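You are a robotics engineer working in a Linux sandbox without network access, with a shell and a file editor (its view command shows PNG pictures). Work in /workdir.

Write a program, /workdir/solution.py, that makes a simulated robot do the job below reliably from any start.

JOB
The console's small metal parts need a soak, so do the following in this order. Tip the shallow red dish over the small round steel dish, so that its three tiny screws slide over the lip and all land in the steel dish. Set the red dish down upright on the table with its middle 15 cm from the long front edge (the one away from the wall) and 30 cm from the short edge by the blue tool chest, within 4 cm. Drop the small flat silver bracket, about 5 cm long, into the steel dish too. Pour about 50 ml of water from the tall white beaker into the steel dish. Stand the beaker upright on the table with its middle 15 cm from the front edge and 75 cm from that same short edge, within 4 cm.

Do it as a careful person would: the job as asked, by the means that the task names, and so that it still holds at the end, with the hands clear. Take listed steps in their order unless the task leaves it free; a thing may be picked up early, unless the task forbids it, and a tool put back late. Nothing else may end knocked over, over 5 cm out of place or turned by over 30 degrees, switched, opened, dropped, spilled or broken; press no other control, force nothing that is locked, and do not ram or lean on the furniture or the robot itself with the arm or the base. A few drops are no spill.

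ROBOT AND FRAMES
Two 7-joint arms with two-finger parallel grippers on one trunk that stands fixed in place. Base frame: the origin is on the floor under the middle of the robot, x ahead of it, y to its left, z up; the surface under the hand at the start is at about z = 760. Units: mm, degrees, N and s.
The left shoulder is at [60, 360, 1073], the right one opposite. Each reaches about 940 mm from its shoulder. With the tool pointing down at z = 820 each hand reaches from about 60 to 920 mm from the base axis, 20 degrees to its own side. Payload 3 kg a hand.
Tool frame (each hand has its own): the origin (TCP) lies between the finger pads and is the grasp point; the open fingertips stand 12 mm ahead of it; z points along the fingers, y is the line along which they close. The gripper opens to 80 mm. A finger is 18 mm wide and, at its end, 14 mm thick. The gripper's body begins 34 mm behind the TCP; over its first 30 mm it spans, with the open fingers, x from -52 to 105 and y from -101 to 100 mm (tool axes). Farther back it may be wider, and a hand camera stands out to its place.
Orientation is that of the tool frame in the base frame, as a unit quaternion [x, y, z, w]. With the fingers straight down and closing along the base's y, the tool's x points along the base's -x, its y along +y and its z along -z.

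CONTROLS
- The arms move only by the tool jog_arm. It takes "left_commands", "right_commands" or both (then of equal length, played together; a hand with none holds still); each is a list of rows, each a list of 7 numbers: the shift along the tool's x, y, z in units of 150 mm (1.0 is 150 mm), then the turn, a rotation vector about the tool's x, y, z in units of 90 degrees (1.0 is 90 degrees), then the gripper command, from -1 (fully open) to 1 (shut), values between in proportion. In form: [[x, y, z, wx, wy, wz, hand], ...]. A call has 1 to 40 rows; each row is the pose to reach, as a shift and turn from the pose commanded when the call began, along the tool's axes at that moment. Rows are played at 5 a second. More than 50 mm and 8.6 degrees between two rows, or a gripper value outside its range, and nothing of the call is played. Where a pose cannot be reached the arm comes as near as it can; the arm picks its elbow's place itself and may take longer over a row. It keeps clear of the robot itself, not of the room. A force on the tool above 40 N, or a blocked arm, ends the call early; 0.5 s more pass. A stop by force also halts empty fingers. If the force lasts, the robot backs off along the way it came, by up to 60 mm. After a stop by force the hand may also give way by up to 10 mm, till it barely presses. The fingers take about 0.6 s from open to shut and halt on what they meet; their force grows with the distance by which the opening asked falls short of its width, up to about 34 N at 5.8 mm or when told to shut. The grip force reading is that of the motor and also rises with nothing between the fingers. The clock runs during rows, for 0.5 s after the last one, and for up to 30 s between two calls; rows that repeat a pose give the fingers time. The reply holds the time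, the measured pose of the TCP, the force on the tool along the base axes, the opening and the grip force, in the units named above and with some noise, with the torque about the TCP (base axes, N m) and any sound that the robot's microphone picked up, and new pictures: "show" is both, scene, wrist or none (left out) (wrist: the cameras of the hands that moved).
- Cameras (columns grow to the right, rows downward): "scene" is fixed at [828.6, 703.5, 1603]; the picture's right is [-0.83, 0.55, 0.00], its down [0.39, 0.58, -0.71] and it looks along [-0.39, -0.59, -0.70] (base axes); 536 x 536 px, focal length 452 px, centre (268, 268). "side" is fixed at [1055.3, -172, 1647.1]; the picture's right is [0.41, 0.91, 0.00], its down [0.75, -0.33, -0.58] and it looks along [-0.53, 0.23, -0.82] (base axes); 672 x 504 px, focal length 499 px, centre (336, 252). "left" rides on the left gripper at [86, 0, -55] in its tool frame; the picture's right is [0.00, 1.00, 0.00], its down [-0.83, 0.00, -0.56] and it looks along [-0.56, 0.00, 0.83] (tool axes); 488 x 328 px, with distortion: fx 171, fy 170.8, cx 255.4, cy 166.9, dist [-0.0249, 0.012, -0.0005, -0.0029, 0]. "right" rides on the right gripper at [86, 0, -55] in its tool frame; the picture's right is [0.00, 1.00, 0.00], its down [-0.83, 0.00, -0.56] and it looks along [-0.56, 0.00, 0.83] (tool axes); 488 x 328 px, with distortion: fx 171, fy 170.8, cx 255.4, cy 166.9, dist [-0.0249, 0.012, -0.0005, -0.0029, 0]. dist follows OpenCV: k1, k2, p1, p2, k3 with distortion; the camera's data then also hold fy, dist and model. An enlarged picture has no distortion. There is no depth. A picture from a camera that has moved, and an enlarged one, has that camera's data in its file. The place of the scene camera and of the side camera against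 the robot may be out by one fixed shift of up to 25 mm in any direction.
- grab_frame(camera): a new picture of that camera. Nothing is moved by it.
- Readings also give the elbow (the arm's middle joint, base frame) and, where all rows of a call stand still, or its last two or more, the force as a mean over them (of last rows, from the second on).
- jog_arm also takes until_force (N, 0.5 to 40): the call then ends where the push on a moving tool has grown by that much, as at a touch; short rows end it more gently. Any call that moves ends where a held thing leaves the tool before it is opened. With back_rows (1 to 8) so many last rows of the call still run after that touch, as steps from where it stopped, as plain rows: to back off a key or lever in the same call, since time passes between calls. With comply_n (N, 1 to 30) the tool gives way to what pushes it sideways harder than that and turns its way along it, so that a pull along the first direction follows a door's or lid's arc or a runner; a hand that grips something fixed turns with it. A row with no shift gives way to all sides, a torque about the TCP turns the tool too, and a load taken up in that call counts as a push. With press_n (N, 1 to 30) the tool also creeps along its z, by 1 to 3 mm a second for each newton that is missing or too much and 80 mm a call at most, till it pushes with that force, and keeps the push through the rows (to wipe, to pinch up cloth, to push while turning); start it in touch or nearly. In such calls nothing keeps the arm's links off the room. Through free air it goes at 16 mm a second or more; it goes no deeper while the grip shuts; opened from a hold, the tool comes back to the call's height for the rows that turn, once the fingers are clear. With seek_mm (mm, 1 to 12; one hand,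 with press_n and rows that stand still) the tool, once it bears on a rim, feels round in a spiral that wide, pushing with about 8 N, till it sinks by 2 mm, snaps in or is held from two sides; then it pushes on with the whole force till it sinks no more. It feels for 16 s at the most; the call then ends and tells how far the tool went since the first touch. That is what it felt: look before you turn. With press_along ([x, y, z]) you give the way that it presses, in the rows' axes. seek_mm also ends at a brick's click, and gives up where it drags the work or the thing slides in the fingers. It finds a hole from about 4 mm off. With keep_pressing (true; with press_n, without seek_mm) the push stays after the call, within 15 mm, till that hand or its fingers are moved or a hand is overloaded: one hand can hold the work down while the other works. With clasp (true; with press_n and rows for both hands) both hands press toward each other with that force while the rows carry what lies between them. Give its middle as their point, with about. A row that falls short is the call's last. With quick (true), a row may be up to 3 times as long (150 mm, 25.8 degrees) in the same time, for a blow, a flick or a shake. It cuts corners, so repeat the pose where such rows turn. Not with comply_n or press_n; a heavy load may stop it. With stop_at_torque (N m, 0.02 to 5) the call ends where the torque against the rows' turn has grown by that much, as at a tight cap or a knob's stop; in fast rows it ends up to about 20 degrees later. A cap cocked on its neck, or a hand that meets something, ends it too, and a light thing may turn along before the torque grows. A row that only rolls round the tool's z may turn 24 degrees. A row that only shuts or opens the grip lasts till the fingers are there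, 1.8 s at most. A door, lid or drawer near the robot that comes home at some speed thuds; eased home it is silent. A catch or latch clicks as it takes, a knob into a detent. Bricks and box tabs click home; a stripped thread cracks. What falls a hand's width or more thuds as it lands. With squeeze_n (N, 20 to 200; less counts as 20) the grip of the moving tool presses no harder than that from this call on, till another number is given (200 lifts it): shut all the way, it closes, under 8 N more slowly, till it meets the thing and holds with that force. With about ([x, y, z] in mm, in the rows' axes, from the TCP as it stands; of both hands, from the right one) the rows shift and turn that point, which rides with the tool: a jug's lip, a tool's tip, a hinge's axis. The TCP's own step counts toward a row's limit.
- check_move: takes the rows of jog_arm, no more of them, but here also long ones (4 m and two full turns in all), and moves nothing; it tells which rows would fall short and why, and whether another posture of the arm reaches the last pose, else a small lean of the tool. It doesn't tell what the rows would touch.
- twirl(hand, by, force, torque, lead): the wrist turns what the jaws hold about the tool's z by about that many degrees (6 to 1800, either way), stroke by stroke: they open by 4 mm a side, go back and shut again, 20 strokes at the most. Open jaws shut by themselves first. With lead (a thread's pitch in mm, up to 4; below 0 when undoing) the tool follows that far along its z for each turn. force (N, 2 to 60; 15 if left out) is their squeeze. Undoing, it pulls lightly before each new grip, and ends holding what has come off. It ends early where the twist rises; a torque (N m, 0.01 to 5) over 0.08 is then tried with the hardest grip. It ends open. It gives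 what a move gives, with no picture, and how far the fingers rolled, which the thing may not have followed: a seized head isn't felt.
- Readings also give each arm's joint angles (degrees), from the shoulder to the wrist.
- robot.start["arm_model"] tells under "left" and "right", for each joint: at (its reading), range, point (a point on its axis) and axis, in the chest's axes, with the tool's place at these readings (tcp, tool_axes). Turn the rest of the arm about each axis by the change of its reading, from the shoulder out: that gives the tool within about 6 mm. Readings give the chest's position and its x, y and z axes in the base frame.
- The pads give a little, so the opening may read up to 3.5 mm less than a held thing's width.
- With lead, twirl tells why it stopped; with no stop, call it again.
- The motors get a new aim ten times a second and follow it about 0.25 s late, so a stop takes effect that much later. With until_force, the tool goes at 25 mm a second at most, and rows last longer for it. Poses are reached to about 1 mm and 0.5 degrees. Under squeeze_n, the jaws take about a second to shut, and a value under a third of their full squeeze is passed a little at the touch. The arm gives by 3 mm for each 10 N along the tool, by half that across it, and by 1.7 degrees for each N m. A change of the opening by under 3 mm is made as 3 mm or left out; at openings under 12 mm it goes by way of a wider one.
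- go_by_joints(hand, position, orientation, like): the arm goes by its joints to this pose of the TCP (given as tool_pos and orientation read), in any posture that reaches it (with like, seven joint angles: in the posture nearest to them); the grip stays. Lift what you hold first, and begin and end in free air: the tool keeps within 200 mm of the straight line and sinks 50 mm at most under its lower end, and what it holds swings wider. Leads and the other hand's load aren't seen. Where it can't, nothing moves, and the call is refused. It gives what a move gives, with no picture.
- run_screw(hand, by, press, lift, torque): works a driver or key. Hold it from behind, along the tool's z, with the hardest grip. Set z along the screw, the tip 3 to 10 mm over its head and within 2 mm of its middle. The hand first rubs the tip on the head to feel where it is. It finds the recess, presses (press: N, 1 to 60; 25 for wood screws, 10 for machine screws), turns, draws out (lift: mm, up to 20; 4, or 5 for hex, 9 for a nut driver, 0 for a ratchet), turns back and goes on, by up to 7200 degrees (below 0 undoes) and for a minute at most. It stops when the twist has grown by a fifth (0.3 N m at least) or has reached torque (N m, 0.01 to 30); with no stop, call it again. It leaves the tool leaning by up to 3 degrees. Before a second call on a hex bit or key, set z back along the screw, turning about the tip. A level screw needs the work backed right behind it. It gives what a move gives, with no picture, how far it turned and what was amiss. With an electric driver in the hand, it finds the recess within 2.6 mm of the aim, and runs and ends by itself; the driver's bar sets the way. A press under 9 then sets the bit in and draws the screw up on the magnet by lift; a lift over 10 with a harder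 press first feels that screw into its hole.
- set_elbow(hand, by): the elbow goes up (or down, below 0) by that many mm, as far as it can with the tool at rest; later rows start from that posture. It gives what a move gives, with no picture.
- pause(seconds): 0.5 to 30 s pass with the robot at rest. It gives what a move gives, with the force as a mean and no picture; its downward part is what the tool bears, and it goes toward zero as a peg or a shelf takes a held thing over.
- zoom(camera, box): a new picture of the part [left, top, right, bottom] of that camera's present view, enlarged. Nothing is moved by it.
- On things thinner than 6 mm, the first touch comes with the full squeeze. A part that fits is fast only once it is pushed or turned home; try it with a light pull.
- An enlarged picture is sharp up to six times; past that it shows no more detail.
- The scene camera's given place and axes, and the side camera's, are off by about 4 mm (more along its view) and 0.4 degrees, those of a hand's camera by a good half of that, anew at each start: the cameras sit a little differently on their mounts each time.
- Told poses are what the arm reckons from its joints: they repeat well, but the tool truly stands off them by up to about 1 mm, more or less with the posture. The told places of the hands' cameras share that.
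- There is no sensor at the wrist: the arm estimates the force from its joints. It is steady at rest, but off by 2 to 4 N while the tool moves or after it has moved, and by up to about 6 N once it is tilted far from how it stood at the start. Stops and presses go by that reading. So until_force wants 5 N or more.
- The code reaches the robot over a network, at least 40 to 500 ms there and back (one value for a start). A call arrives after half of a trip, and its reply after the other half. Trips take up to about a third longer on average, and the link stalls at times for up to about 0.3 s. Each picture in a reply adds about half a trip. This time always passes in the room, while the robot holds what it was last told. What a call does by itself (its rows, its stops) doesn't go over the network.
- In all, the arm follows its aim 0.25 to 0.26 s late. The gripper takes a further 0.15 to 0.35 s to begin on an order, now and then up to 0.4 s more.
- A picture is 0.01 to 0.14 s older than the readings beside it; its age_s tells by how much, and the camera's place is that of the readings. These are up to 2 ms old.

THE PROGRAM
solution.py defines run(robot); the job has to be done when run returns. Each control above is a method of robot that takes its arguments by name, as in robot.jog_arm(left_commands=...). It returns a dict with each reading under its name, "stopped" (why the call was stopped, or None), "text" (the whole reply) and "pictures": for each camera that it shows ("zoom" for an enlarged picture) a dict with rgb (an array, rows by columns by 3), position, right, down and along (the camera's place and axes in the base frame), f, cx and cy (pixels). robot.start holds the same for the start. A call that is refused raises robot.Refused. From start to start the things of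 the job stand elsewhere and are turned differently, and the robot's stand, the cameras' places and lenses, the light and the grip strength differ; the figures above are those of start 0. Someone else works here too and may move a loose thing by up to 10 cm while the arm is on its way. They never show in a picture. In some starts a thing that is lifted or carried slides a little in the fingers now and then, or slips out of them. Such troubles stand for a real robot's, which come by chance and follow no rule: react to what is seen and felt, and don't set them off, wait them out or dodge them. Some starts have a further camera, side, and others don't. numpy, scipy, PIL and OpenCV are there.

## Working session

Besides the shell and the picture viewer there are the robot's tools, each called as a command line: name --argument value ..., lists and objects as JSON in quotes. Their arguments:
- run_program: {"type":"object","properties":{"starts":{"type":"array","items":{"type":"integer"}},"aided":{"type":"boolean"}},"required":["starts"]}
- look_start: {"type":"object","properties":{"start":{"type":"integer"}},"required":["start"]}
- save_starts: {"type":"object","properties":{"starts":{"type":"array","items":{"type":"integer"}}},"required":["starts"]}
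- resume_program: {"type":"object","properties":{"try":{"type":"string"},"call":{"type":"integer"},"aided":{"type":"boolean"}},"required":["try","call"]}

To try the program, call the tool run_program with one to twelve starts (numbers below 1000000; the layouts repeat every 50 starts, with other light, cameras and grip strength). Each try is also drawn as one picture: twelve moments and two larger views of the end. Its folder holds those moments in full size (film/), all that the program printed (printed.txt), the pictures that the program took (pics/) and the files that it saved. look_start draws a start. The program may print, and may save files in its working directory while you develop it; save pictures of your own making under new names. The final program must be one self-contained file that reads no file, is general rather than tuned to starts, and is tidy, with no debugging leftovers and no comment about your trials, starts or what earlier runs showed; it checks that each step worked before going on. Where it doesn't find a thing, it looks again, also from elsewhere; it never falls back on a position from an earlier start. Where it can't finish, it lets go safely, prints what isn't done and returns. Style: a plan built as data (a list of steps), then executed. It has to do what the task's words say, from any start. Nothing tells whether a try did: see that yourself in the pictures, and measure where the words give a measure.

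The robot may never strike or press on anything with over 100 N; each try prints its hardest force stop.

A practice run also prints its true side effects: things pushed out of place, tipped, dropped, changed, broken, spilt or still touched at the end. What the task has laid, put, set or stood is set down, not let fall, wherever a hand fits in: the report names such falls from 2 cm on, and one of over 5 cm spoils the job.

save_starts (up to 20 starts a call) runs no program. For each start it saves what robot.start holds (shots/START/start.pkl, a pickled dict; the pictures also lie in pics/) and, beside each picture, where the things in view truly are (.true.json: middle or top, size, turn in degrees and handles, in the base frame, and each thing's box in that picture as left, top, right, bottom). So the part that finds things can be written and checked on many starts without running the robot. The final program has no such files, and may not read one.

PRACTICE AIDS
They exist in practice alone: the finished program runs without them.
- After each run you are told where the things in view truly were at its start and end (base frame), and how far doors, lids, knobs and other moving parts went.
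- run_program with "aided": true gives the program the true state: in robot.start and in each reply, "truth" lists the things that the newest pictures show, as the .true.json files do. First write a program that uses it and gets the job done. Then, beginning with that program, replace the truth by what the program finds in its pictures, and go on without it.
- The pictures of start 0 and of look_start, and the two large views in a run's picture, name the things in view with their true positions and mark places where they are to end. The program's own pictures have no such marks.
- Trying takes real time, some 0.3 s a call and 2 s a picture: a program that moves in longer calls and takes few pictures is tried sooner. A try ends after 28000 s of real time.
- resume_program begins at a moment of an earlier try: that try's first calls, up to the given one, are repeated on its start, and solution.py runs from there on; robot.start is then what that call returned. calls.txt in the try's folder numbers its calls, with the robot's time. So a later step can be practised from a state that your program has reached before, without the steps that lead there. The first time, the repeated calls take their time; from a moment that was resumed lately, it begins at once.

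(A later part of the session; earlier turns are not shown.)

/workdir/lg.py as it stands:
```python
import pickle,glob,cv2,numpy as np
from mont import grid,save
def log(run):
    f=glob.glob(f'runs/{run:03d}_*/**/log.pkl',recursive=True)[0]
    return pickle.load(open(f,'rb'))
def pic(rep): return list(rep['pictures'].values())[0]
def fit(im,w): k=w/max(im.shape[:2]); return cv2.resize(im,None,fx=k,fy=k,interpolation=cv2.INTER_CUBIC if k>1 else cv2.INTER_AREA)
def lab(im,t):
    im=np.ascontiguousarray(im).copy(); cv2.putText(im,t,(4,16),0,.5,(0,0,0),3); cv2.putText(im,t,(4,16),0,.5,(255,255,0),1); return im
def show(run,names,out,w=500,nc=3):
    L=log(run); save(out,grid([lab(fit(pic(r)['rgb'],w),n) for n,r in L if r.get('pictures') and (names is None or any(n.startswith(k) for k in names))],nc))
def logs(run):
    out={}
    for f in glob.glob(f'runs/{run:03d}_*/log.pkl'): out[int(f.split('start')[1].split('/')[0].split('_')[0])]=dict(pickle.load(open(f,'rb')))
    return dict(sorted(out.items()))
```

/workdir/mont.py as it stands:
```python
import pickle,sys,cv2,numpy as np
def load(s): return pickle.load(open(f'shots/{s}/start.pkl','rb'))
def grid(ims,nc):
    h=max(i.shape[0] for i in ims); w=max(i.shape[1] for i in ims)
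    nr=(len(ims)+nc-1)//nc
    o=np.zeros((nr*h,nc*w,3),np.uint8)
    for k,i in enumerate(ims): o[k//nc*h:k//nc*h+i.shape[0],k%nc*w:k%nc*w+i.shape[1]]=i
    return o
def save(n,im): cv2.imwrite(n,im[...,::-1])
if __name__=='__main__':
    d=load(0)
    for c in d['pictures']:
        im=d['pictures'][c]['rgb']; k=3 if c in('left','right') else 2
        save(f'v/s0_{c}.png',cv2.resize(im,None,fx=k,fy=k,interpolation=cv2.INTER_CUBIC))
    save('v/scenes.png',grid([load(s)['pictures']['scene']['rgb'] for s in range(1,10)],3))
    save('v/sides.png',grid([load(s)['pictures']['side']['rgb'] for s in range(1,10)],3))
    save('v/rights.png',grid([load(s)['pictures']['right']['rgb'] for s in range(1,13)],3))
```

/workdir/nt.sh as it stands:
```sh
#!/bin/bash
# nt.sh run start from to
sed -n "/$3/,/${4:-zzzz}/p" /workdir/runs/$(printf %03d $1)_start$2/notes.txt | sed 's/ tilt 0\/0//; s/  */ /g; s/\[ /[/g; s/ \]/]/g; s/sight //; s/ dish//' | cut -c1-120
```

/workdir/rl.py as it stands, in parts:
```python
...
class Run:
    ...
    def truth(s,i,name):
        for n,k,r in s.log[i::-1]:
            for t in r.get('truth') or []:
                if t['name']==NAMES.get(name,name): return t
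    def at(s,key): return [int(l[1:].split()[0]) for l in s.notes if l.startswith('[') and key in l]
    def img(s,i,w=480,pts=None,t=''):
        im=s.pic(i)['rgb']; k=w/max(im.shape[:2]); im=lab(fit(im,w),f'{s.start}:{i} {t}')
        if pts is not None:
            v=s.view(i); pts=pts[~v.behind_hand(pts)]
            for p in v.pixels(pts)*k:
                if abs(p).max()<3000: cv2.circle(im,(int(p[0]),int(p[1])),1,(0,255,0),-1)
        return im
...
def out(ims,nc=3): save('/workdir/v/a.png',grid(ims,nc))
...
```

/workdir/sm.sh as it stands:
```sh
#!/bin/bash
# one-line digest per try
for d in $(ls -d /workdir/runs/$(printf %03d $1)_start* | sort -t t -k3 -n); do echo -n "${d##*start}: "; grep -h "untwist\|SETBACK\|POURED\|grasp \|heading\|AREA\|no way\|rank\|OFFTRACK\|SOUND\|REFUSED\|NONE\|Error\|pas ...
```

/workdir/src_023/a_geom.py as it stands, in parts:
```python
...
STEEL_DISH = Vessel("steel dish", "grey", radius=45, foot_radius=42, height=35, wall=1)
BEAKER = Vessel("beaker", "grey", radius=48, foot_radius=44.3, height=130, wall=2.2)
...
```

run_program --starts '[8,0,13,26,34,38,39,32,6,1]' --aided true

```text
start 8: the program ran to its end; ended at 366 s after 249 calls; force stops 0; side effects: none; picture: runs/025_start8/film.png
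truly, at the start (base frame, mm): screw dish middle [740.0, -90.0, 770.0], turned -90.0 degrees; steel rinse dish middle [448.0, -33.0, 778.0], turned -112.0 degrees; work table middle [780.0, 350.0, 383.0], turned -90.0 degrees; drive bracket middle [638.0, 92.0, 765.0], turned 9.0 degrees; water beaker middle [456.0, 430.0, 825.0], turned -92.0 degrees; alcohol bottle cap middle [574.0, 272.0, 924.0], turned -89.0 degrees; soldering station power key middle [690.0, -172.0, 846.0], slid to -0.0 (shut 0.0, open 2.0); temperature dial middle [732.0, -224.0, 853.0], turned to -120.0 degrees (shut -120.0, open 120.0); flux bottle nozzle cap middle [580.0, 334.0, 857.0], turned -90.0 degrees; isopropyl alcohol bottle middle [574.0, 272.0, 844.0], turned -89.0 degrees; soldering station middle [720.0, -200.0, 802.0], turned -90.0 degrees; flux bottle middle [580.0, 334.0, 803.0], turned -90.0 degrees; soldering iron lead middle [580.0, -206.0, 769.0]; console front cover middle [630.0, 251.0, 785.0], turned -90.0 degrees; practice board middle [655.0, -45.0, 770.0], turned -90.0 degrees; soldering iron middle [707.0, -315.0, 800.0], turned 0.0 degrees
truly, at the end (base frame, mm): screw dish middle [421.0, -219.0, 770.0], turned -63.0 degrees; steel rinse dish middle [447.0, -34.0, 778.0], turned -113.0 degrees; work table middle [780.0, 350.0, 383.0], turned -90.0 degrees; drive bracket middle [424.0, -41.0, 773.0], turned 109.0 degrees; water beaker middle [422.0, 233.0, 825.0], turned -105.0 degrees; alcohol bottle cap middle [574.0, 272.0, 924.0], turned -89.0 degrees; flux bottle nozzle cap middle [580.0, 334.0, 857.0], turned -90.0 degrees; flux bottle middle [580.0, 334.0, 803.0], turned -90.0 degrees; isopropyl alcohol bottle middle [574.0, 272.0, 844.0], turned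 -89.0 degrees; near box latch middle [674.0, 491.0, 778.0], turned to -0.0 degrees (shut 0.0, open 90.0); brass wool middle [670.0, -410.0, 782.0], slid to -0.0 (shut 0.0, open 12.0); resistor bundle middle [657.0, 443.0, 765.0], turned -88.0 degrees; brass wool tip cleaner middle [670.0, -410.0, 774.0], turned -90.0 degrees; resistor box lid middle [719.0, 435.0, 791.0], turned to -0.0 degrees (shut 0.0, open 105.0); programmer board middle [761.0, 455.0, 814.0], turned 82.0 degrees; soldering iron middle [707.0, -315.0, 800.0], turned 0.0 degrees
truly, parts that move: soldering station power key slides from 0 (shut) to 2 (open) mm: -0 at the start, -0 to -0 on the way, -0 at the end; temperature dial turns from -120 (shut) to 120 (open) degrees: -120 at the start, -120 to -120 on the way, -120 at the end; cooling fan rotor turns from 0 (shut) to 360 (open) degrees: -0 at the start, -0 to -0 on the way, -0 at the end; brass wool slides from 0 (shut) to 12 (open) mm: -0 at the start, -0 to -0 on the way, -0 at the end; near box latch turns from 0 (shut) to 90 (open) degrees: -0 at the start, -0 to -0 on the way, -0 at the end; resistor box lid turns from 0 (shut) to 105 (open) degrees: -0 at the start, -0 to -0 on the way, -0 at the end; fume extractor key slides from 0 (shut) to 2 (open) mm: -0 at the start, -0 to -0 on the way, -0 at the end
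Could not drop the bracket into the steel dish yet: the bracket is no longer at its place
Could not drop the bracket into the steel dish yet: the bracket left the fingers

start 0: the program ran to its end; ended at 282 s after 231 calls; force stops 0; side effects: none; picture: runs/025_start0/film.png
truly, at the start (base frame, mm): screw dish middle [790.0, -140.0, 770.0], turned -90.0 degrees; steel rinse dish middle [513.0, 9.0, 778.0], turned -165.0 degrees; work table middle [830.0, 300.0, 383.0], turned -90.0 degrees; drive bracket middle [640.0, 10.0, 765.0], turned -82.0 degrees; water beaker middle [449.0, 449.0, 825.0], turned -136.0 degrees; alcohol bottle cap middle [624.0, 222.0, 924.0], turned -89.0 degrees; soldering station power key middle [740.0, -222.0, 846.0], slid to -0.0 (shut 0.0, open 2.0); flux bottle nozzle cap middle [630.0, 284.0, 857.0], turned -90.0 degrees; soldering iron lead middle [630.0, -256.0, 769.0]; temperature dial middle [782.0, -274.0, 853.0], turned to -120.0 degrees (shut -120.0, open 120.0); isopropyl alcohol bottle middle [624.0, 222.0, 844.0], turned -89.0 degrees; practice board middle [705.0, -95.0, 770.0], turned -90.0 degrees; soldering station middle [770.0, -250.0, 802.0], turned -90.0 degrees; flux bottle middle [630.0, 284.0, 803.0], turned -90.0 degrees; soldering iron middle [757.0, -365.0, 800.0], turned 0.0 degrees; console front cover middle [680.0, 201.0, 785.0], turned -90.0 degrees
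truly, at the end (base frame, mm): screw dish middle [472.0, -269.0, 770.0], turned -91.0 degrees; steel rinse dish middle [513.0, 9.0, 778.0], turned -165.0 degrees; work table middle [830.0, 300.0, 383.0], turned -90.0 degrees; drive bracket middle [513.0, 8.0, 769.0], turned -90.0 degrees; water beaker middle [471.0, 183.0, 825.0], turned -133.0 degrees; alcohol bottle cap middle [624.0, 222.0, 924.0], turned -89.0 degrees; flux bottle nozzle cap middle [630.0, 284.0, 857.0], turned -90.0 degrees; flux bottle middle [630.0, 284.0, 803.0], turned -90.0 degrees; isopropyl alcohol bottle middle [624.0, 222.0, 844.0], turned -89.0 degrees; brass wool middle [720.0, -460.0, 782.0], slid to -0.0 (shut 0.0, open 12.0)
truly, parts that move: soldering station power key slides from 0 (shut) to 2 (open) mm: -0 at the start, -0 to -0 on the way, -0 at the end; temperature dial turns from -120 (shut) to 120 (open) degrees: -120 at the start, -120 to -120 on the way, -120 at the end; cooling fan rotor turns from 0 (shut) to 360 (open) degrees: -0 at the start, -0 to -0 on the way, -0 at the end; near box latch turns from 0 (shut) to 90 (open) degrees: -0 at the start, -0 to -0 on the way, -0 at the end; resistor box lid turns from 0 (shut) to 105 (open) degrees: -0 at the start, -0 to -0 on the way, -0 at the end; brass wool slides from 0 (shut) to 12 (open) mm: -0 at the start, -0 to -0 on the way, -0 at the end; fume extractor key slides from 0 (shut) to 2 (open) mm: -0 at the start, -0 to -0 on the way, -0 at the end

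start 13: the program ran to its end; ended at 298 s after 231 calls; force stops 0; side effects: none; picture: runs/025_start13/film.png
truly, at the start (base frame, mm): screw dish middle [840.0, -240.0, 770.0], turned -90.0 degrees; steel rinse dish middle [502.0, -210.0, 778.0], turned 20.0 degrees; work table middle [880.0, 200.0, 383.0], turned -90.0 degrees; drive bracket middle [730.0, -78.0, 765.0], turned 94.0 degrees; water beaker middle [416.0, 429.0, 825.0], turned -128.0 degrees; alcohol bottle cap middle [674.0, 122.0, 924.0], turned -88.0 degrees; flux bottle nozzle cap middle [680.0, 184.0, 857.0], turned -90.0 degrees; isopropyl alcohol bottle middle [674.0, 122.0, 844.0], turned -88.0 degrees; flux bottle middle [680.0, 184.0, 803.0], turned -90.0 degrees; yellow jumper wire middle [868.0, 227.0, 835.0]; console front cover middle [730.0, 101.0, 785.0], turned -90.0 degrees; red jumper wire middle [871.0, 217.0, 829.0]; black jumper wire middle [874.0, 224.0, 830.0]; green jumper wire middle [866.0, 213.0, 822.0]; brown jumper wire middle [878.0, 227.0, 828.0]; blue jumper wire middle [879.0, 220.0, 825.0]
truly, at the end (base frame, mm): screw dish middle [515.0, -374.0, 770.0], turned -62.0 degrees; steel rinse dish middle [502.0, -210.0, 778.0], turned 20.0 degrees; work table middle [880.0, 200.0, 383.0], turned -90.0 degrees; drive bracket middle [498.0, -203.0, 769.0], turned 111.0 degrees; water beaker middle [518.0, 79.0, 825.0], turned -144.0 degrees
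truly, parts that move: cooling fan rotor turns from 0 (shut) to 360 (open) degrees: -0 at the start, -0 to -0 on the way, -0 at the end; resistor box lid turns from 0 (shut) to 105 (open) degrees: -0 at the start, -0 to -0 on the way, -0 at the end; near box latch turns from 0 (shut) to 90 (open) degrees: -0 at the start, -0 to -0 on the way, -0 at the end; far box latch turns from 0 (shut) to 90 (open) degrees: -0 at the start, -0 to -0 on the way, -0 at the end; soldering station power key slides from 0 (shut) to 2 (open) mm: -0 at the start, -0 to -0 on the way, -0 at the end; temperature dial turns from -120 (shut) to 120 (open) degrees: -120 at the start, -120 to -120 on the way, -120 at the end; brass wool slides from 0 (shut) to 12 (open) mm: -0 at the start, -0 to -0 on the way, -0 at the end; fume extractor key slides from 0 (shut) to 2 (open) mm: -0 at the start, -0 to -0 on the way, -0 at the end

start 26: the program ran to its end; ended at 327 s after 232 calls; force stops 0; side effects: none; picture: runs/025_start26/film.png
truly, at the start (base frame, mm): screw dish middle [690.0, -90.0, 770.0], turned -90.0 degrees; steel rinse dish middle [371.0, 86.0, 778.0], turned -135.0 degrees; work table middle [730.0, 350.0, 383.0], turned -90.0 degrees; drive bracket middle [552.0, 87.0, 765.0], turned 125.0 degrees; water beaker middle [285.0, 514.0, 825.0], turned -6.0 degrees; alcohol bottle cap middle [524.0, 272.0, 924.0], turned -89.0 degrees; soldering station power key middle [640.0, -172.0, 846.0], slid to -0.0 (shut 0.0, open 2.0); flux bottle nozzle cap middle [530.0, 334.0, 857.0], turned -90.0 degrees; temperature dial middle [682.0, -224.0, 853.0], turned to -120.0 degrees (shut -120.0, open 120.0); isopropyl alcohol bottle middle [524.0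, 272.0, 844.0], turned -89.0 degrees; soldering station middle [670.0, -200.0, 802.0], turned -90.0 degrees; flux bottle middle [530.0, 334.0, 803.0], turned -90.0 degrees; practice board middle [605.0, -45.0, 770.0], turned -90.0 degrees; console front cover middle [580.0, 251.0, 785.0], turned -90.0 degrees; soldering iron lead middle [530.0, -206.0, 769.0]; soldering iron middle [657.0, -315.0, 800.0], turned 0.0 degrees
truly, at the end (base frame, mm): screw dish middle [368.0, -222.0, 770.0], turned -93.0 degrees; steel rinse dish middle [371.0, 86.0, 778.0], turned -135.0 degrees; work table middle [730.0, 350.0, 383.0], turned -90.0 degrees; drive bracket middle [369.0, 94.0, 769.0], turned 112.0 degrees; water beaker middle [369.0, 235.0, 825.0], turned -7.0 degrees; alcohol bottle cap middle [524.0, 272.0, 924.0], turned -89.0 degrees; flux bottle nozzle cap middle [530.0, 334.0, 857.0], turned -90.0 degrees; flux bottle middle [530.0, 334.0, 803.0], turned -90.0 degrees; isopropyl alcohol bottle middle [524.0, 272.0, 844.0], turned -89.0 degrees; near box latch middle [624.0, 491.0, 778.0], turned to -0.0 degrees (shut 0.0, open 90.0); brass wool middle [620.0, -410.0, 782.0], slid to -0.0 (shut 0.0, open 12.0); resistor bundle middle [607.0, 443.0, 765.0], turned -88.0 degrees; brass wool tip cleaner middle [620.0, -410.0, 774.0], turned -90.0 degrees; resistor box lid middle [669.0, 435.0, 791.0], turned to -0.0 degrees (shut 0.0, open 105.0); programmer board middle [711.0, 455.0, 814.0], turned 82.0 degrees; yellow jumper wire middle [718.0, 377.0, 835.0]
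truly, parts that move: soldering station power key slides from 0 (shut) to 2 (open) mm: -0 at the start, -0 to -0 on the way, -0 at the end; temperature dial turns from -120 (shut) to 120 (open) degrees: -120 at the start, -120 to -120 on the way, -120 at the end; cooling fan rotor turns from 0 (shut) to 360 (open) degrees: -0 at the start, -0 to -0 on the way, -0 at the end; brass wool slides from 0 (shut) to 12 (open) mm: -0 at the start, -0 to -0 on the way, -0 at the end; near box latch turns from 0 (shut) to 90 (open) degrees: -0 at the start, -0 to -0 on the way, -0 at the end; resistor box lid turns from 0 (shut) to 105 (open) degrees: -0 at the start, -0 to -0 on the way, -0 at the end; far box latch turns from 0 (shut) to 90 (open) degrees: -0 at the start, -0 to -0 on the way, -0 at the end; fume extractor key slides from 0 (shut) to 2 (open) mm: -0 at the start, -0 to -0 on the way, -0 at the end

start 34: the program ran to its end; ended at 318 s after 231 calls; force stops 0; side effects: none; picture: runs/025_start34/film.png
truly, at the start (base frame, mm): screw dish middle [690.0, -140.0, 770.0], turned -90.0 degrees; steel rinse dish middle [330.0, -23.0, 778.0], turned -29.0 degrees; work table middle [730.0, 300.0, 383.0], turned -90.0 degrees; drive bracket middle [554.0, -1.0, 765.0], turned -11.0 degrees; water beaker middle [383.0, 353.0, 825.0], turned -39.0 degrees; alcohol bottle cap middle [524.0, 222.0, 924.0], turned -89.0 degrees; flux bottle nozzle cap middle [530.0, 284.0, 857.0], turned -90.0 degrees; isopropyl alcohol bottle middle [524.0, 222.0, 844.0], turned -89.0 degrees; temperature dial middle [682.0, -274.0, 853.0], turned to -120.0 degrees (shut -120.0, open 120.0); soldering station power key middle [640.0, -222.0,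 846.0], slid to -0.0 (shut 0.0, open 2.0); flux bottle middle [530.0, 284.0, 803.0], turned -90.0 degrees; console front cover middle [580.0, 201.0, 785.0], turned -90.0 degrees; cooling fan rotor middle [675.0, 163.0, 813.0], turned to -0.0 degrees (shut 0.0, open 360.0); soldering station middle [670.0, -250.0, 802.0], turned -90.0 degrees; yellow jumper wire middle [718.0, 327.0, 835.0]; red jumper wire middle [722.0, 316.0, 829.0]
truly, at the end (base frame, mm): screw dish middle [367.0, -268.0, 770.0], turned -96.0 degrees; steel rinse dish middle [330.0, -23.0, 778.0], turned -29.0 degrees; work table middle [730.0, 300.0, 383.0], turned -90.0 degrees; drive bracket middle [338.0, -25.0, 769.0], turned 21.0 degrees; water beaker middle [372.0, 186.0, 825.0], turned -55.0 degrees; alcohol bottle cap middle [524.0, 222.0, 924.0], turned -89.0 degrees; flux bottle nozzle cap middle [530.0, 284.0, 857.0], turned -90.0 degrees; brass wool middle [620.0, -460.0, 782.0], slid to -0.0 (shut 0.0, open 12.0); flux bottle middle [530.0, 284.0, 803.0], turned -90.0 degrees; brass wool tip cleaner middle [620.0, -460.0, 774.0], turned -90.0 degrees; soldering iron middle [657.0, -365.0, 800.0], turned 0.0 degrees; isopropyl alcohol bottle middle [524.0, 222.0, 844.0], turned -89.0 degrees; programmer board middle [711.0, 405.0, 814.0], turned 82.0 degrees; resistor box lid middle [669.0, 385.0, 791.0], turned to -0.0 degrees (shut 0.0, open 105.0); temperature dial middle [682.0, -274.0, 853.0], turned to -120.0 degrees (shut -120.0, open 120.0); antistatic foam block middle [696.0, 398.0, 799.0], turned -19.0 degrees
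truly, parts that move: temperature dial turns from -120 (shut) to 120 (open) degrees: -120 at the start, -120 to -120 on the way, -120 at the end; soldering station power key slides from 0 (shut) to 2 (open) mm: -0 at the start, -0 to -0 on the way, -0 at the end; cooling fan rotor turns from 0 (shut) to 360 (open) degrees: -0 at the start, -0 to -0 on the way, -0 at the end; brass wool slides from 0 (shut) to 12 (open) mm: -0 at the start, -0 to -0 on the way, -0 at the end; resistor box lid turns from 0 (shut) to 105 (open) degrees: -0 at the start, -0 to -0 on the way, -0 at the end; fume extractor key slides from 0 (shut) to 2 (open) mm: -0 at the start, -0 to -0 on the way, -0 at the end; near box latch turns from 0 (shut) to 90 (open) degrees: -0 at the start, -0 to -0 on the way, -0 at the end

start 38: the program ran to its end; ended at 296 s after 233 calls; force stops 0; side effects: none; picture: runs/025_start38/film.png
truly, at the start (base frame, mm): screw dish middle [790.0, -140.0, 770.0], turned -90.0 degrees; steel rinse dish middle [514.0, 33.0, 778.0], turned 36.0 degrees; work table middle [830.0, 300.0, 383.0], turned -90.0 degrees; drive bracket middle [665.0, 5.0, 765.0], turned 156.0 degrees; water beaker middle [417.0, 415.0, 825.0], turned 44.0 degrees; alcohol bottle cap middle [624.0, 222.0, 924.0], turned -88.0 degrees; flux bottle nozzle cap middle [630.0, 284.0, 857.0], turned -90.0 degrees; isopropyl alcohol bottle middle [624.0, 222.0, 844.0], turned -88.0 degrees; flux bottle middle [630.0, 284.0, 803.0], turned -90.0 degrees; soldering station power key middle [740.0, -222.0, 846.0], slid to -0.0 (shut 0.0, open 2.0); console front cover middle [680.0, 201.0, 785.0], turned -90.0 degrees; temperature dial middle [782.0, -274.0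, 853.0], turned to -120.0 degrees (shut -120.0, open 120.0); soldering iron lead middle [630.0, -256.0, 769.0]; soldering station middle [770.0, -250.0, 802.0], turned -90.0 degrees; soldering iron middle [757.0, -365.0, 800.0], turned 0.0 degrees; cooling fan rotor middle [775.0, 163.0, 813.0], turned to -0.0 degrees (shut 0.0, open 360.0)
truly, at the end (base frame, mm): screw dish middle [472.0, -278.0, 770.0], turned -87.0 degrees; steel rinse dish middle [514.0, 33.0, 778.0], turned 36.0 degrees; work table middle [830.0, 300.0, 383.0], turned -90.0 degrees; drive bracket middle [521.0, 33.0, 769.0], turned -177.0 degrees; water beaker middle [471.0, 182.0, 825.0], turned 49.0 degrees; alcohol bottle cap middle [624.0, 222.0, 924.0], turned -88.0 degrees; flux bottle nozzle cap middle [630.0, 284.0, 857.0], turned -90.0 degrees; flux bottle middle [630.0, 284.0, 803.0], turned -90.0 degrees; isopropyl alcohol bottle middle [624.0, 222.0, 844.0], turned -88.0 degrees; brass wool middle [720.0, -460.0, 782.0], slid to -0.0 (shut 0.0, open 12.0)
truly, parts that move: soldering station power key slides from 0 (shut) to 2 (open) mm: -0 at the start, -0 to -0 on the way, -0 at the end; temperature dial turns from -120 (shut) to 120 (open) degrees: -120 at the start, -120 to -120 on the way, -120 at the end; cooling fan rotor turns from 0 (shut) to 360 (open) degrees: -0 at the start, -0 to -0 on the way, -0 at the end; near box latch turns from 0 (shut) to 90 (open) degrees: -0 at the start, -0 to -0 on the way, -0 at the end; resistor box lid turns from 0 (shut) to 105 (open) degrees: -0 at the start, -0 to -0 on the way, -0 at the end; brass wool slides from 0 (shut) to 12 (open) mm: -0 at the start, -0 to -0 on the way, -0 at the end; fume extractor key slides from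 0 (shut) to 2 (open) mm: -0 at the start, -0 to -0 on the way, -0 at the end

start 39: the program ran to its end; ended at 326 s after 250 calls; force stops 0; side effects: none; picture: runs/025_start39/film.png
truly, at the start (base frame, mm): screw dish middle [690.0, -140.0, 770.0], turned -90.0 degrees; steel rinse dish middle [459.0, -30.0, 778.0], turned 139.0 degrees; work table middle [730.0, 300.0, 383.0], turned -90.0 degrees; drive bracket middle [519.0, 91.0, 765.0], turned 63.0 degrees; water beaker middle [478.0, 518.0, 825.0], turned -34.0 degrees; alcohol bottle cap middle [524.0, 222.0, 924.0], turned -89.0 degrees; flux bottle nozzle cap middle [530.0, 284.0, 857.0], turned -90.0 degrees; isopropyl alcohol bottle middle [524.0, 222.0, 844.0], turned -89.0 degrees; flux bottle middle [530.0, 284.0, 803.0], turned -90.0 degrees; console front cover middle [580.0, 201.0, 785.0], turned -90.0 degrees; soldering station power key middle [640.0, -222.0, 846.0], slid to -0.0 (shut 0.0, open 2.0); cooling fan rotor middle [675.0, 163.0, 813.0], turned to -0.0 degrees (shut 0.0, open 360.0); temperature dial middle [682.0, -274.0, 853.0], turned to -120.0 degrees (shut -120.0, open 120.0); yellow jumper wire middle [718.0, 327.0, 835.0]; red jumper wire middle [722.0, 316.0, 829.0]; green jumper wire middle [716.0, 313.0, 822.0]
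truly, at the end (base frame, mm): screw dish middle [367.0, -270.0, 770.0], turned -94.0 degrees; steel rinse dish middle [459.0, -30.0, 778.0], turned 139.0 degrees; work table middle [730.0, 300.0, 383.0], turned -90.0 degrees; drive bracket middle [447.0, -35.0, 770.0], turned 104.0 degrees; water beaker middle [366.0, 183.0, 825.0], turned -32.0 degrees; alcohol bottle cap middle [524.0, 222.0, 924.0], turned -89.0 degrees; flux bottle nozzle cap middle [530.0, 284.0, 857.0], turned -90.0 degrees; brass wool middle [620.0, -460.0, 782.0], slid to -0.0 (shut 0.0, open 12.0); flux bottle middle [530.0, 284.0, 803.0], turned -90.0 degrees; near box latch middle [624.0, 441.0, 778.0], turned to -0.0 degrees (shut 0.0, open 90.0); brass wool tip cleaner middle [620.0, -460.0, 774.0], turned -90.0 degrees; soldering iron middle [657.0, -365.0, 800.0], turned 0.0 degrees; isopropyl alcohol bottle middle [524.0, 222.0, 844.0], turned -89.0 degrees; resistor bundle middle [607.0, 393.0, 765.0], turned -88.0 degrees; programmer board middle [711.0, 405.0, 814.0], turned 82.0 degrees; resistor box lid middle [669.0, 385.0, 791.0], turned to -0.0 degrees (shut 0.0, open 105.0)
truly, parts that move: soldering station power key slides from 0 (shut) to 2 (open) mm: -0 at the start, -0 to -0 on the way, -0 at the end; cooling fan rotor turns from 0 (shut) to 360 (open) degrees: -0 at the start, -0 to -0 on the way, -0 at the end; temperature dial turns from -120 (shut) to 120 (open) degrees: -120 at the start, -120 to -120 on the way, -120 at the end; brass wool slides from 0 (shut) to 12 (open) mm: -0 at the start, -0 to -0 on the way, -0 at the end; near box latch turns from 0 (shut) to 90 (open) degrees: -0 at the start, -0 to -0 on the way, -0 at the end; resistor box lid turns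 from 0 (shut) to 105 (open) degrees: -0 at the start, -0 to -0 on the way, -0 at the end; far box latch turns from 0 (shut) to 90 (open) degrees: -0 at the start, -0 to -0 on the way, -0 at the end; fume extractor key slides from 0 (shut) to 2 (open) mm: -0 at the start, -0 to -0 on the way, -0 at the end
Could not drop the bracket into the steel dish yet: the bracket is no longer at its place

start 32: the program ran to its end; ended at 276 s after 230 calls; force stops 0; side effects: none; picture: runs/025_start32/film.png
truly, at the start (base frame, mm): screw dish middle [740.0, -190.0, 770.0], turned -90.0 degrees; steel rinse dish middle [391.0, -21.0, 778.0], turned -176.0 degrees; work table middle [780.0, 250.0, 383.0], turned -90.0 degrees; drive bracket middle [602.0, -21.0, 765.0], turned 159.0 degrees; water beaker middle [452.0, 187.0, 825.0], turned 22.0 degrees; alcohol bottle cap middle [574.0, 172.0, 924.0], turned -88.0 degrees; flux bottle nozzle cap middle [580.0, 234.0, 857.0], turned -90.0 degrees; isopropyl alcohol bottle middle [574.0, 172.0, 844.0], turned -88.0 degrees; soldering station power key middle [690.0, -272.0, 846.0], slid to -0.0 (shut 0.0, open 2.0); temperature dial middle [732.0, -324.0, 853.0], turned to -120.0 degrees (shut -120.0, open 120.0); cooling fan rotor middle [725.0, 113.0, 813.0], turned to -0.0 degrees (shut 0.0, open 360.0); flux bottle middle [580.0, 234.0, 803.0], turned -90.0 degrees; yellow jumper wire middle [768.0, 277.0, 835.0]; console front cover middle [630.0, 151.0, 785.0], turned -90.0 degrees; red jumper wire middle [771.0, 267.0, 829.0]; black jumper wire middle [774.0, 274.0, 830.0]
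truly, at the end (base frame, mm): screw dish middle [420.0, -322.0, 770.0], turned -78.0 degrees; steel rinse dish middle [391.0, -21.0, 778.0], turned -176.0 degrees; work table middle [780.0, 250.0, 383.0], turned -90.0 degrees; drive bracket middle [391.0, -20.0, 769.0], turned 150.0 degrees; water beaker middle [418.0, 131.0, 825.0], turned 10.0 degrees; alcohol bottle cap middle [574.0, 172.0, 924.0], turned -88.0 degrees; flux bottle nozzle cap middle [580.0, 234.0, 857.0], turned -90.0 degrees; brass wool middle [670.0, -510.0, 782.0], slid to -0.0 (shut 0.0, open 12.0); soldering iron middle [707.0, -415.0, 800.0], turned 0.0 degrees; soldering iron lead middle [580.0, -306.0, 769.0]; brass wool tip cleaner middle [670.0, -510.0, 774.0], turned -90.0 degrees; temperature dial middle [732.0, -324.0, 853.0], turned to -120.0 degrees (shut -120.0, open 120.0); soldering station power key middle [690.0, -272.0, 846.0], slid to -0.0 (shut 0.0, open 2.0); flux bottle middle [580.0, 234.0, 803.0], turned -90.0 degrees; resistor bundle middle [656.0, 343.0, 765.0], turned -88.0 degrees
truly, parts that move: soldering station power key slides from 0 (shut) to 2 (open) mm: -0 at the start, -0 to -0 on the way, -0 at the end; temperature dial turns from -120 (shut) to 120 (open) degrees: -120 at the start, -120 to -120 on the way, -120 at the end; cooling fan rotor turns from 0 (shut) to 360 (open) degrees: -0 at the start, -0 to -0 on the way, -0 at the end; brass wool slides from 0 (shut) to 12 (open) mm: -0 at the start, -0 to -0 on the way, -0 at the end; resistor box lid turns from 0 (shut) to 105 (open) degrees: -0 at the start, -0 to -0 on the way, -0 at the end; fume extractor key slides from 0 (shut) to 2 (open) mm: -0 at the start, -0 to -0 on the way, -0 at the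 end

start 6: the program ran to its end; ended at 303 s after 231 calls; force stops 0; side effects: none; picture: runs/025_start6/film.png
truly, at the start (base frame, mm): screw dish middle [740.0, -140.0, 770.0], turned -90.0 degrees; steel rinse dish middle [402.0, 22.0, 778.0], turned -73.0 degrees; work table middle [780.0, 300.0, 383.0], turned -90.0 degrees; drive bracket middle [660.0, -1.0, 765.0], turned 3.0 degrees; water beaker middle [477.0, 453.0, 825.0], turned 105.0 degrees; alcohol bottle cap middle [574.0, 222.0, 924.0], turned -89.0 degrees; soldering station power key middle [690.0, -222.0, 846.0], slid to -0.0 (shut 0.0, open 2.0); temperature dial middle [732.0, -274.0, 853.0], turned to -120.0 degrees (shut -120.0, open 120.0); flux bottle nozzle cap middle [580.0, 284.0, 857.0], turned -90.0 degrees; soldering station middle [720.0, -250.0, 802.0], turned -90.0 degrees; soldering iron lead middle [580.0, -256.0, 769.0]; practice board middle [655.0, -95.0, 770.0], turned -90.0 degrees; isopropyl alcohol bottle middle [574.0, 222.0, 844.0], turned -89.0 degrees; soldering iron middle [707.0, -365.0, 800.0], turned 0.0 degrees; flux bottle middle [580.0, 284.0, 803.0], turned -90.0 degrees; yellow jumper wire middle [768.0, 327.0, 835.0]
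truly, at the end (base frame, mm): screw dish middle [420.0, -269.0, 770.0], turned -63.0 degrees; steel rinse dish middle [402.0, 22.0, 778.0], turned -73.0 degrees; work table middle [780.0, 300.0, 383.0], turned -90.0 degrees; drive bracket middle [404.0, 26.0, 769.0], turned 44.0 degrees; water beaker middle [419.0, 184.0, 825.0], turned 89.0 degrees; alcohol bottle cap middle [574.0, 222.0, 924.0], turned -89.0 degrees; flux bottle nozzle cap middle [580.0, 284.0, 857.0], turned -90.0 degrees; flux bottle middle [580.0, 284.0, 803.0], turned -90.0 degrees; brass wool middle [670.0, -460.0, 782.0], slid to -0.0 (shut 0.0, open 12.0); isopropyl alcohol bottle middle [574.0, 222.0, 844.0], turned -89.0 degrees; near box latch middle [674.0, 441.0, 778.0], turned to -0.0 degrees (shut 0.0, open 90.0); brass wool tip cleaner middle [670.0, -460.0, 774.0], turned -90.0 degrees; soldering iron middle [707.0, -365.0, 800.0], turned 0.0 degrees; resistor bundle middle [657.0, 393.0, 765.0], turned -88.0 degrees
truly, parts that move: soldering station power key slides from 0 (shut) to 2 (open) mm: -0 at the start, -0 to -0 on the way, -0 at the end; temperature dial turns from -120 (shut) to 120 (open) degrees: -120 at the start, -120 to -120 on the way, -120 at the end; brass wool slides from 0 (shut) to 12 (open) mm: -0 at the start, -0 to -0 on the way, -0 at the end; cooling fan rotor turns from 0 (shut) to 360 (open) degrees: -0 at the start, -0 to -0 on the way, -0 at the end; near box latch turns from 0 (shut) to 90 (open) degrees: -0 at the start, -0 to -0 on the way, -0 at the end; resistor box lid turns from 0 (shut) to 105 (open) degrees: -0 at the start, -0 to -0 on the way, -0 at the end; far box latch turns from 0 (shut) to 90 (open) degrees: -0 at the start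, -0 to -0 on the way, -0 at the end; fume extractor key slides from 0 (shut) to 2 (open) mm: -0 at the start, -0 to -0 on the way, -0 at the end

start 1: the program ran to its end; ended at 303 s after 231 calls; force stops 0; side effects: none; picture: runs/025_start1/film.png
truly, at the start (base frame, mm): screw dish middle [740.0, -140.0, 770.0], turned -90.0 degrees; steel rinse dish middle [416.0, -113.0, 778.0], turned -66.0 degrees; work table middle [780.0, 300.0, 383.0], turned -90.0 degrees; drive bracket middle [537.0, 66.0, 765.0], turned -129.0 degrees; water beaker middle [371.0, 91.0, 825.0], turned 7.0 degrees; alcohol bottle cap middle [574.0, 222.0, 924.0], turned -89.0 degrees; isopropyl alcohol bottle middle [574.0, 222.0, 844.0], turned -89.0 degrees; flux bottle nozzle cap middle [580.0, 284.0, 857.0], turned -90.0 degrees; cooling fan rotor middle [725.0, 163.0, 813.0], turned to -0.0 degrees (shut 0.0, open 360.0); console front cover middle [630.0, 201.0, 785.0], turned -90.0 degrees; flux bottle middle [580.0, 284.0, 803.0], turned -90.0 degrees; soldering station power key middle [690.0, -222.0, 846.0], slid to -0.0 (shut 0.0, open 2.0); yellow jumper wire middle [768.0, 327.0, 835.0]; temperature dial middle [732.0, -274.0, 853.0], turned to -120.0 degrees (shut -120.0, open 120.0); red jumper wire middle [772.0, 316.0, 829.0]; green jumper wire middle [766.0, 313.0, 822.0]
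truly, at the end (base frame, mm): screw dish middle [423.0, -270.0, 770.0], turned -49.0 degrees; steel rinse dish middle [416.0, -113.0, 778.0], turned -66.0 degrees; work table middle [780.0, 300.0, 383.0], turned -90.0 degrees; drive bracket middle [429.0, -109.0, 769.0], turned -150.0 degrees; water beaker middle [422.0, 181.0, 825.0], turned 9.0 degrees; alcohol bottle cap middle [574.0, 222.0, 924.0], turned -89.0 degrees; flux bottle nozzle cap middle [580.0, 284.0, 857.0], turned -90.0 degrees; flux bottle middle [580.0, 284.0, 803.0], turned -90.0 degrees; brass wool middle [670.0, -460.0, 782.0], slid to -0.0 (shut 0.0, open 12.0); isopropyl alcohol bottle middle [574.0, 222.0, 844.0], turned -89.0 degrees; brass wool tip cleaner middle [670.0, -460.0, 774.0], turned -90.0 degrees; soldering iron middle [707.0, -365.0, 800.0], turned 0.0 degrees; resistor bundle middle [657.0, 393.0, 765.0], turned -88.0 degrees
truly, parts that move: cooling fan rotor turns from 0 (shut) to 360 (open) degrees: -0 at the start, -0 to -0 on the way, -0 at the end; soldering station power key slides from 0 (shut) to 2 (open) mm: -0 at the start, -0 to -0 on the way, -0 at the end; temperature dial turns from -120 (shut) to 120 (open) degrees: -120 at the start, -120 to -120 on the way, -120 at the end; brass wool slides from 0 (shut) to 12 (open) mm: -0 at the start, -0 to -0 on the way, -0 at the end; resistor box lid turns from 0 (shut) to 105 (open) degrees: -0 at the start, -0 to -0 on the way, -0 at the end; fume extractor key slides from 0 (shut) to 2 (open) mm: -0 at the start, -0 to -0 on the way, -0 at the end
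```

```bash
cd /workdir; ./sm.sh 25; ./nt.sh 25 8 "== drop" "== pour" | cut -c1-170
```

```text
0: R287;gR 6 18 [14 -18 0];h-75;R0;A304;A293;gR 16 62 [8 0 -0];A1209;Ur;gL 184 30 [0 -1 -0];h-90;.;POURED 49 337;
1: R275;gR 6 18 [-0 -18 -0];h-60;R0;A207;A197;gR 27 32 [36 -0 0];A1149;Ur;gL 102 30 [-0 -1 -0];h-90;.;POURED 48 348;
6: R276;gR 4 18 [-0 -18 -0];h-60;R0;A261;A276;gR 14 62 [94 -0 -0];A1266;Ur;gL 139 30 [0 -1 0];h-105;.;POURED 44 364;
8: R256;gR 3 18 [0 -18 0];h-75;R0;A231;A242;gR 3 62 [-82 0 -0];sight right bracket 0 0 1 [613 103] err [-24 11 0] -79 deg t;sight left bracket 0 0 1 [602 101] err [-35 9 0] -35 deg til;SB@149 bracket is no longer at its place;A247;gR 10 32 [22 0 -20];SB@172 bracket left fingers;A867;Ur;gL 100 30 [-0 -1 -0];h-105;.;POURED 46 326;
13: R279;gR 6 18 [15 -18 0];h-75;R0;A247;A244;gR 14 32 [-85 0 -0];A1092;Ur;gL 296 30 [0 -1 -0];h-105;.;POURED 52 361;
26: R291;gR 9 18 [14 -18 11];h-75;R0;A292;A277;gR 14 62 [36 0 -20];A1144;Ur;gL 212 30 [-0 -1 12];h-90;.;POURED 52 343;
32: R286;gR 4 18 [-0 -18 -0];h-60;R0;A273;A259;gR 25 62 [68 -0 -19];A1161;gL 45 30 [-0 -1 -0];h-105;.;POURED 51 366;
34: R274;gR 8 18 [15 -18 12];h-75;R0;A239;A234;gR 21 62 [80 -0 0];A1224;Ur;gL 104 30 [-15 -1 -0];h-135;.;POURED 55 296;
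38: R297;gR 3 18 [15 -18 0];h-75;R0;A286;A286;gR 14 62 [66 -0 -0];A1306;Ur;gL 185 30 [-0 -1 -0];h-90;.;POURED 49 374;
39: R292;gR 9 18 [14 -18 12];h-75;R0;A185;A190;gR 7 32 [48 5 -0];sight right bracket 0 NONE;sight left bracket 0 NONE;SB@147 bracket is no longer at its place;A248;sight right bracket 0 NONE;gR 8 62 [4 -0 -20];A851;Ur;gL 80 30 [0 -1 0];h-90;.;POURED 49 400;
[131 188s] == drop the bracket into the steel
[135 192s] right steel 0.82 1.00 -0.17 [449. -33.5] err [1. -0.5 -0.5] 
[135 192s] AREA steel 242.56
[139 196s] right bracket 0.60 0.59 1 [638.5 91.] err [0.5 -1. 0.] -1 deg 
[141 202s] grasp right 3.94 62 [-82. 0.1 -0.]
[144 204s] right bracket 0.28 0.61 1 [637.5 90.] err [-0.5 -2. 0.] -1 deg 
[147 210s] right bracket 0.15 0.18 1 [613.5 103.] err [-24.5 11. 0.] -79 deg NONE
[149 210s] left bracket 0.06 0.13 1 [602.5 101.] err [-35.5 9. 0.] -35 deg NONE
[149 210s] SETBACK the bracket is no longer at its place
[155 222s] right steel 0.81 1.00 -0.19 [448.5 -33.8] err [0.5 -0.8 -0.5] 
[155 222s] AREA steel 247.20
[159 226s] right bracket 0.66 0.66 1 [639.5 91.] err [1.5 -1. 0.] -1 deg 
[161 234s] grasp right 10.04 32 [22. 0.1 -20.]
[164 236s] right bracket 0.52 0.54 1 [644.5 92.5] err [6.5 0.5 0.] 3 deg 
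[167 243s] right bracket 0.22 0.41 1 [648.5 92.5] err [10.5 0.5 0.] 5 deg 
[169 249s] shut 12.60 [617.7 87.2 775.5] [-0.1, 1.8, 1.2] [56.2, 50.1, -16.9, 99.4, 18.7, 13.8, 7.8]
[171 250s] route [-35, -35, -25, -25, -25, -24, -2, -2, -2, -5, -5, 0]
[172 255s] STOP stopped in row 13 (right hand): the held thing left the tool; the commanded pose is now the measured one
[172 255s] SETBACK the bracket left the fingers
[179 263s] right steel 0.81 1.00 -0.04 [448.5 -34.2] err [1.5 -0.2 -0.5] 
[179 263s] AREA steel 867.20
[179 263s] == pour 50 ml into the steel
```

```bash
cd /workdir; python - <<'E'
from rl import *
r=Run(25,8); r2=Run(25,39)
print([l for l in r2.notes if 'bracket' in l][:12])
out([r.img(i,400) for i in (144,146,147,167,179)]+[r2.img(i,400) for i in (144,146)]+[r2.img(r2.at('AREA')[-1],400)],4)
E
```

```text
['[48 47s] survey bracket 0.69 [517.5  92.5] err [-1.5  1.5  0. ] -3 deg tilt 0/0', '[131 172s] == drop the bracket into the steel dish', '[139 178s] sight right bracket 0.63 0.63 1 [519.   90.5] err [ 0.  -0.5  0. ] -1 deg tilt 0/0 ', '[144 186s] sight right bracket 0.65 0.68 1 [520.   93.5] err [1.  2.5 0. ] -1 deg tilt 0/0 ', '[146 192s] sight right bracket 0.01 NONE', '[147 192s] sight left bracket 0.02 NONE', '[147 192s] SETBACK the bracket is no longer at its place', '[156 201s] sight right bracket 0.00 NONE', '[158 201s] sight right bracket 0.66 0.70 1 [476. 157.] err [0. 0. 0.] 1 deg tilt 0/0 ', '[163 210s] sight right bracket 0.59 0.63 1 [476.5 156.5] err [ 0.5 -0.5  0. ] 3 deg tilt 0/0 ', '[166 216s] sight right bracket 0.49 0.50 1 [475. 156.] err [-1. -1.  0.] -3 deg tilt 0/0 ']
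```

View /workdir/v/a.png

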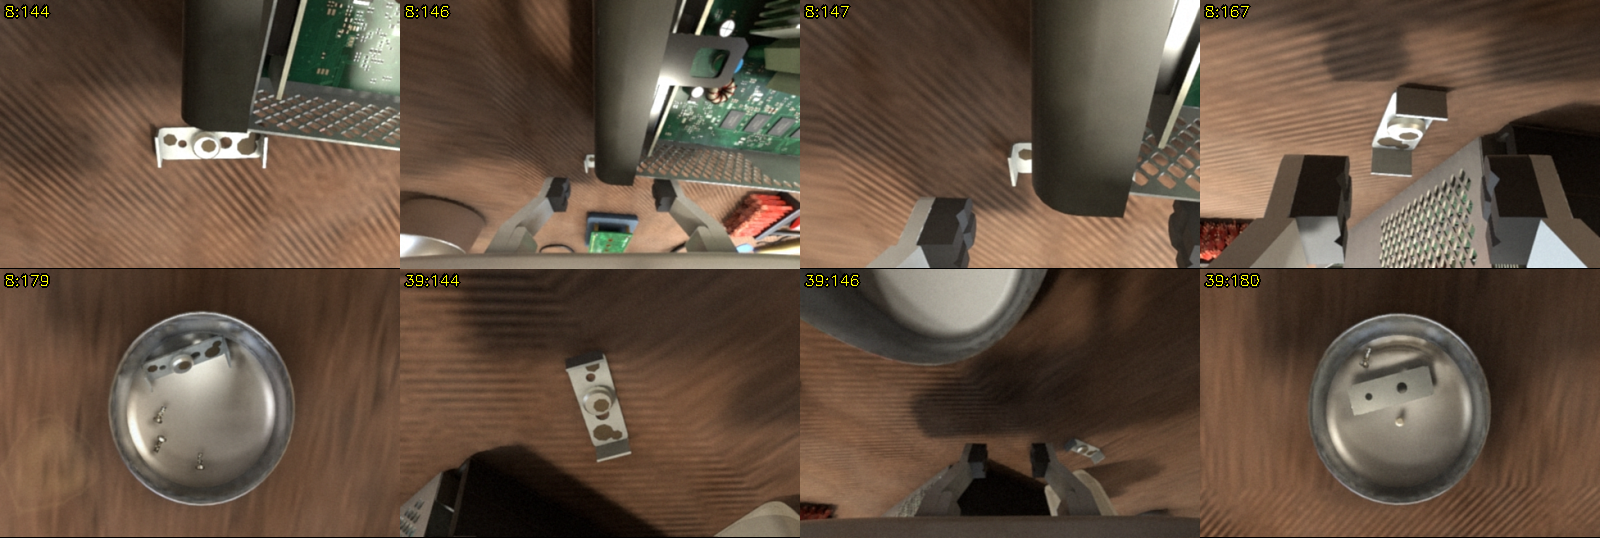

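```bash
cd /workdir; python - <<'E'
from rl import *
r=Run(25,6)
for i in (5,len(r.log)-8):
  for n in (BEAKER,STEEL_DISH): print(r.truth(i,n))
print([l for l in r.notes if 'level' in l or 'POUR' in l or 'tilted' in l])
E
grep -n "note\|stash\|error(\|first\b\|scale\|rank\|score" src/c_hand.py src/d_job.py | cut -c1-130
```

```text
{'name': 'water beaker', 'centre': [477.0, 453.0, 825.0], 'size': [96.0, 94.0, 130.0], 'yaw': 105.0, 'tilt': 0, 'foot_top_z': [760.0, 890.0]}
{'name': 'steel rinse dish', 'centre': [402.0, 22.0, 778.0], 'size': [90.0, 88.0, 35.0], 'yaw': -73.0, 'tilt': 0, 'foot_top_z': [760.0, 795.0]}
{'name': 'water beaker', 'centre': [419.0, 184.0, 825.0], 'size': [96.0, 94.0, 130.0], 'yaw': 89.0, 'tilt': 0, 'foot_top_z': [760.0, 890.0]}
{'name': 'steel rinse dish', 'centre': [402.0, 22.0, 778.0], 'size': [90.0, 88.0, 35.0], 'yaw': -73.0, 'tilt': 0, 'foot_top_z': [760.0, 795.0]}
['[110 148s] tilted 56 104 [373.   72.6 871.5] [7.7, 20.7, 41.8, 134.3, 45.0, 27.1, -23.5]', '[173 235s] level 65.06 364.69', '[177 238s] level 65.06 364.69', '[201 269s] tilted 47.44 60.00 [427.6 110.3 905.6] [14.9, 15.7, 34.2, 129.8, -46.6, 76.4, 63.2]', '[215 285s] level 72.55 319.57', '[219 287s] level 72.44 320.23', '[219 287s] POURED 44.79 364.69']
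src/c_hand.py:25:    rim_mark is where a held vessel's rim first showed, and slid how far it has moved since.
src/c_hand.py:81:        """The index of the first pose of the way that the arm falls short of, or None."""
src/c_hand.py:92:        for first in range(0, len(rows), 40):
src/c_hand.py:93:            part = rows[first:first + 40]
src/c_hand.py:97:            if not on_track and not self.reply["stopped"]: note("OFFTRACK", distance, angle)
src/c_hand.py:172:        note("seat", slide - self.rim_mark, self.rim_mark, error(self.load, view.tool @ self.seat), self.reading
src/c_hand.py:239:        first = self.patch.x[0, 0], self.patch.y[0, 0], TABLE_Z + self.patch.cell / 2
src/c_hand.py:240:        cells = (points - first).T / self.patch.cell
src/c_hand.py:252:        """Ways to the goal, best first, that rise where the covers ask for it.
src/c_hand.py:278:        """Go to the first pose of the cheapest option whose way is in reach; returns its choice."""
src/c_hand.py:281:        for rank, option in enumerate(sorted(feasible, key=attrgetter("cost"))[:60]):
src/c_hand.py:286:                    if rank: note("  rank", rank, option.cost, min(o.cost for o in feasible))
src/c_hand.py:287:                    if hand.load: note("  route", [int(p[2, 3] - route[-1][2, 3]) for p in route])
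src/c_hand.py:293:        note("  no way", hand.side, len(feasible))
src/c_hand.py:306:                note("untwist", hand.side, hand.reading("joint angles"))
src/c_hand.py:344:        score, pose = spot(thing)([wide], patch, allowed, thing)
src/c_hand.py:345:        first = score
src/c_hand.py:346:        if score < 0.05:
src/c_hand.py:347:            note("sight", hand.side, thing.name, first, "NONE")
src/c_hand.py:352:            middle, score = fit_rim(close, thing, shift, pose[:3, 3])
src/c_hand.py:353:            scale = (pose[2, 3] - close.eye[2]) / (middle[2] - close.eye[2])
src/c_hand.py:354:            pose = shift(*close.eye + scale * (middle - close.eye))
src/c_hand.py:355:            found = score > 0.5 and abs(pose[2, 3] - middle[2]) < 20
src/c_hand.py:356:            scale = middle[2] - pose[2, 3]
src/c_hand.py:359:            score, pose = spot_plate([close], patch, patch.distances(pose) < 14, thing, fine=True)
src/c_hand.py:362:            found, scale = score > 0.3, 1
src/c_hand.py:363:        note("sight", hand.side, thing.name, first, score, scale, pose[:2, 3], error(thing, pose), "" if found e
src/d_job.py:56:    note("grasp", hand.side, bench.clearance(room, hand.hull(grasp.aperture), [bench.places[thing] @ grasp.tool]),
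src/d_job.py:74:        note("bite", hand.reading("opening"), hand.pose[:3, 3], hand.reading("force"))
src/d_job.py:77:    note("shut", hand.reading("opening"), hand.pose[:3, 3], hand.reading("force"), hand.reading("joint angles"))
src/d_job.py:113:    note("down", short, hand.reading("force"))
src/d_job.py:172:    """Take the load through the tilts over a dish; at the first of them nothing leaves it yet."""
src/d_job.py:190:    note("heading", heading)
src/d_job.py:210:    note("tilted", tilts[0], max(tilts), hand.pose[:3, 3], hand.reading("joint angles"))
src/d_job.py:231:        note("level", level, level and vessel.volume(level))
src/d_job.py:243:    note("AREA", dish.name, parts_area(view, dish, bench.places[dish]))
src/d_job.py:260:    note("CAL", hand.side, solution[:3], abs(terms @ solution - misses).max())
src/d_job.py:283:    note("table", bench.table[:2, 3], bench.table[1, 0], error("table", bench.table))
src/d_job.py:290:            bench.approach(hand, [Option(hand.strain(pose) + rank, [pose])
src/d_job.py:291:                                  for rank, pose in enumerate(poses)])
src/d_job.py:295:        score, bench.places[thing] = spot(thing)(views, patch, bench.allowed(thing, patch), thing)
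src/d_job.py:296:        note("survey", thing.name, score, bench.places[thing][:2, 3], error(thing, bench.places[thing]))
src/d_job.py:304:    stash("relief", bench.relief)
src/d_job.py:366:    note("POURED", bench.water - present, bench.water)
src/d_job.py:401:    note("==", words)
src/d_job.py:414:            note("SETBACK", setback)
```

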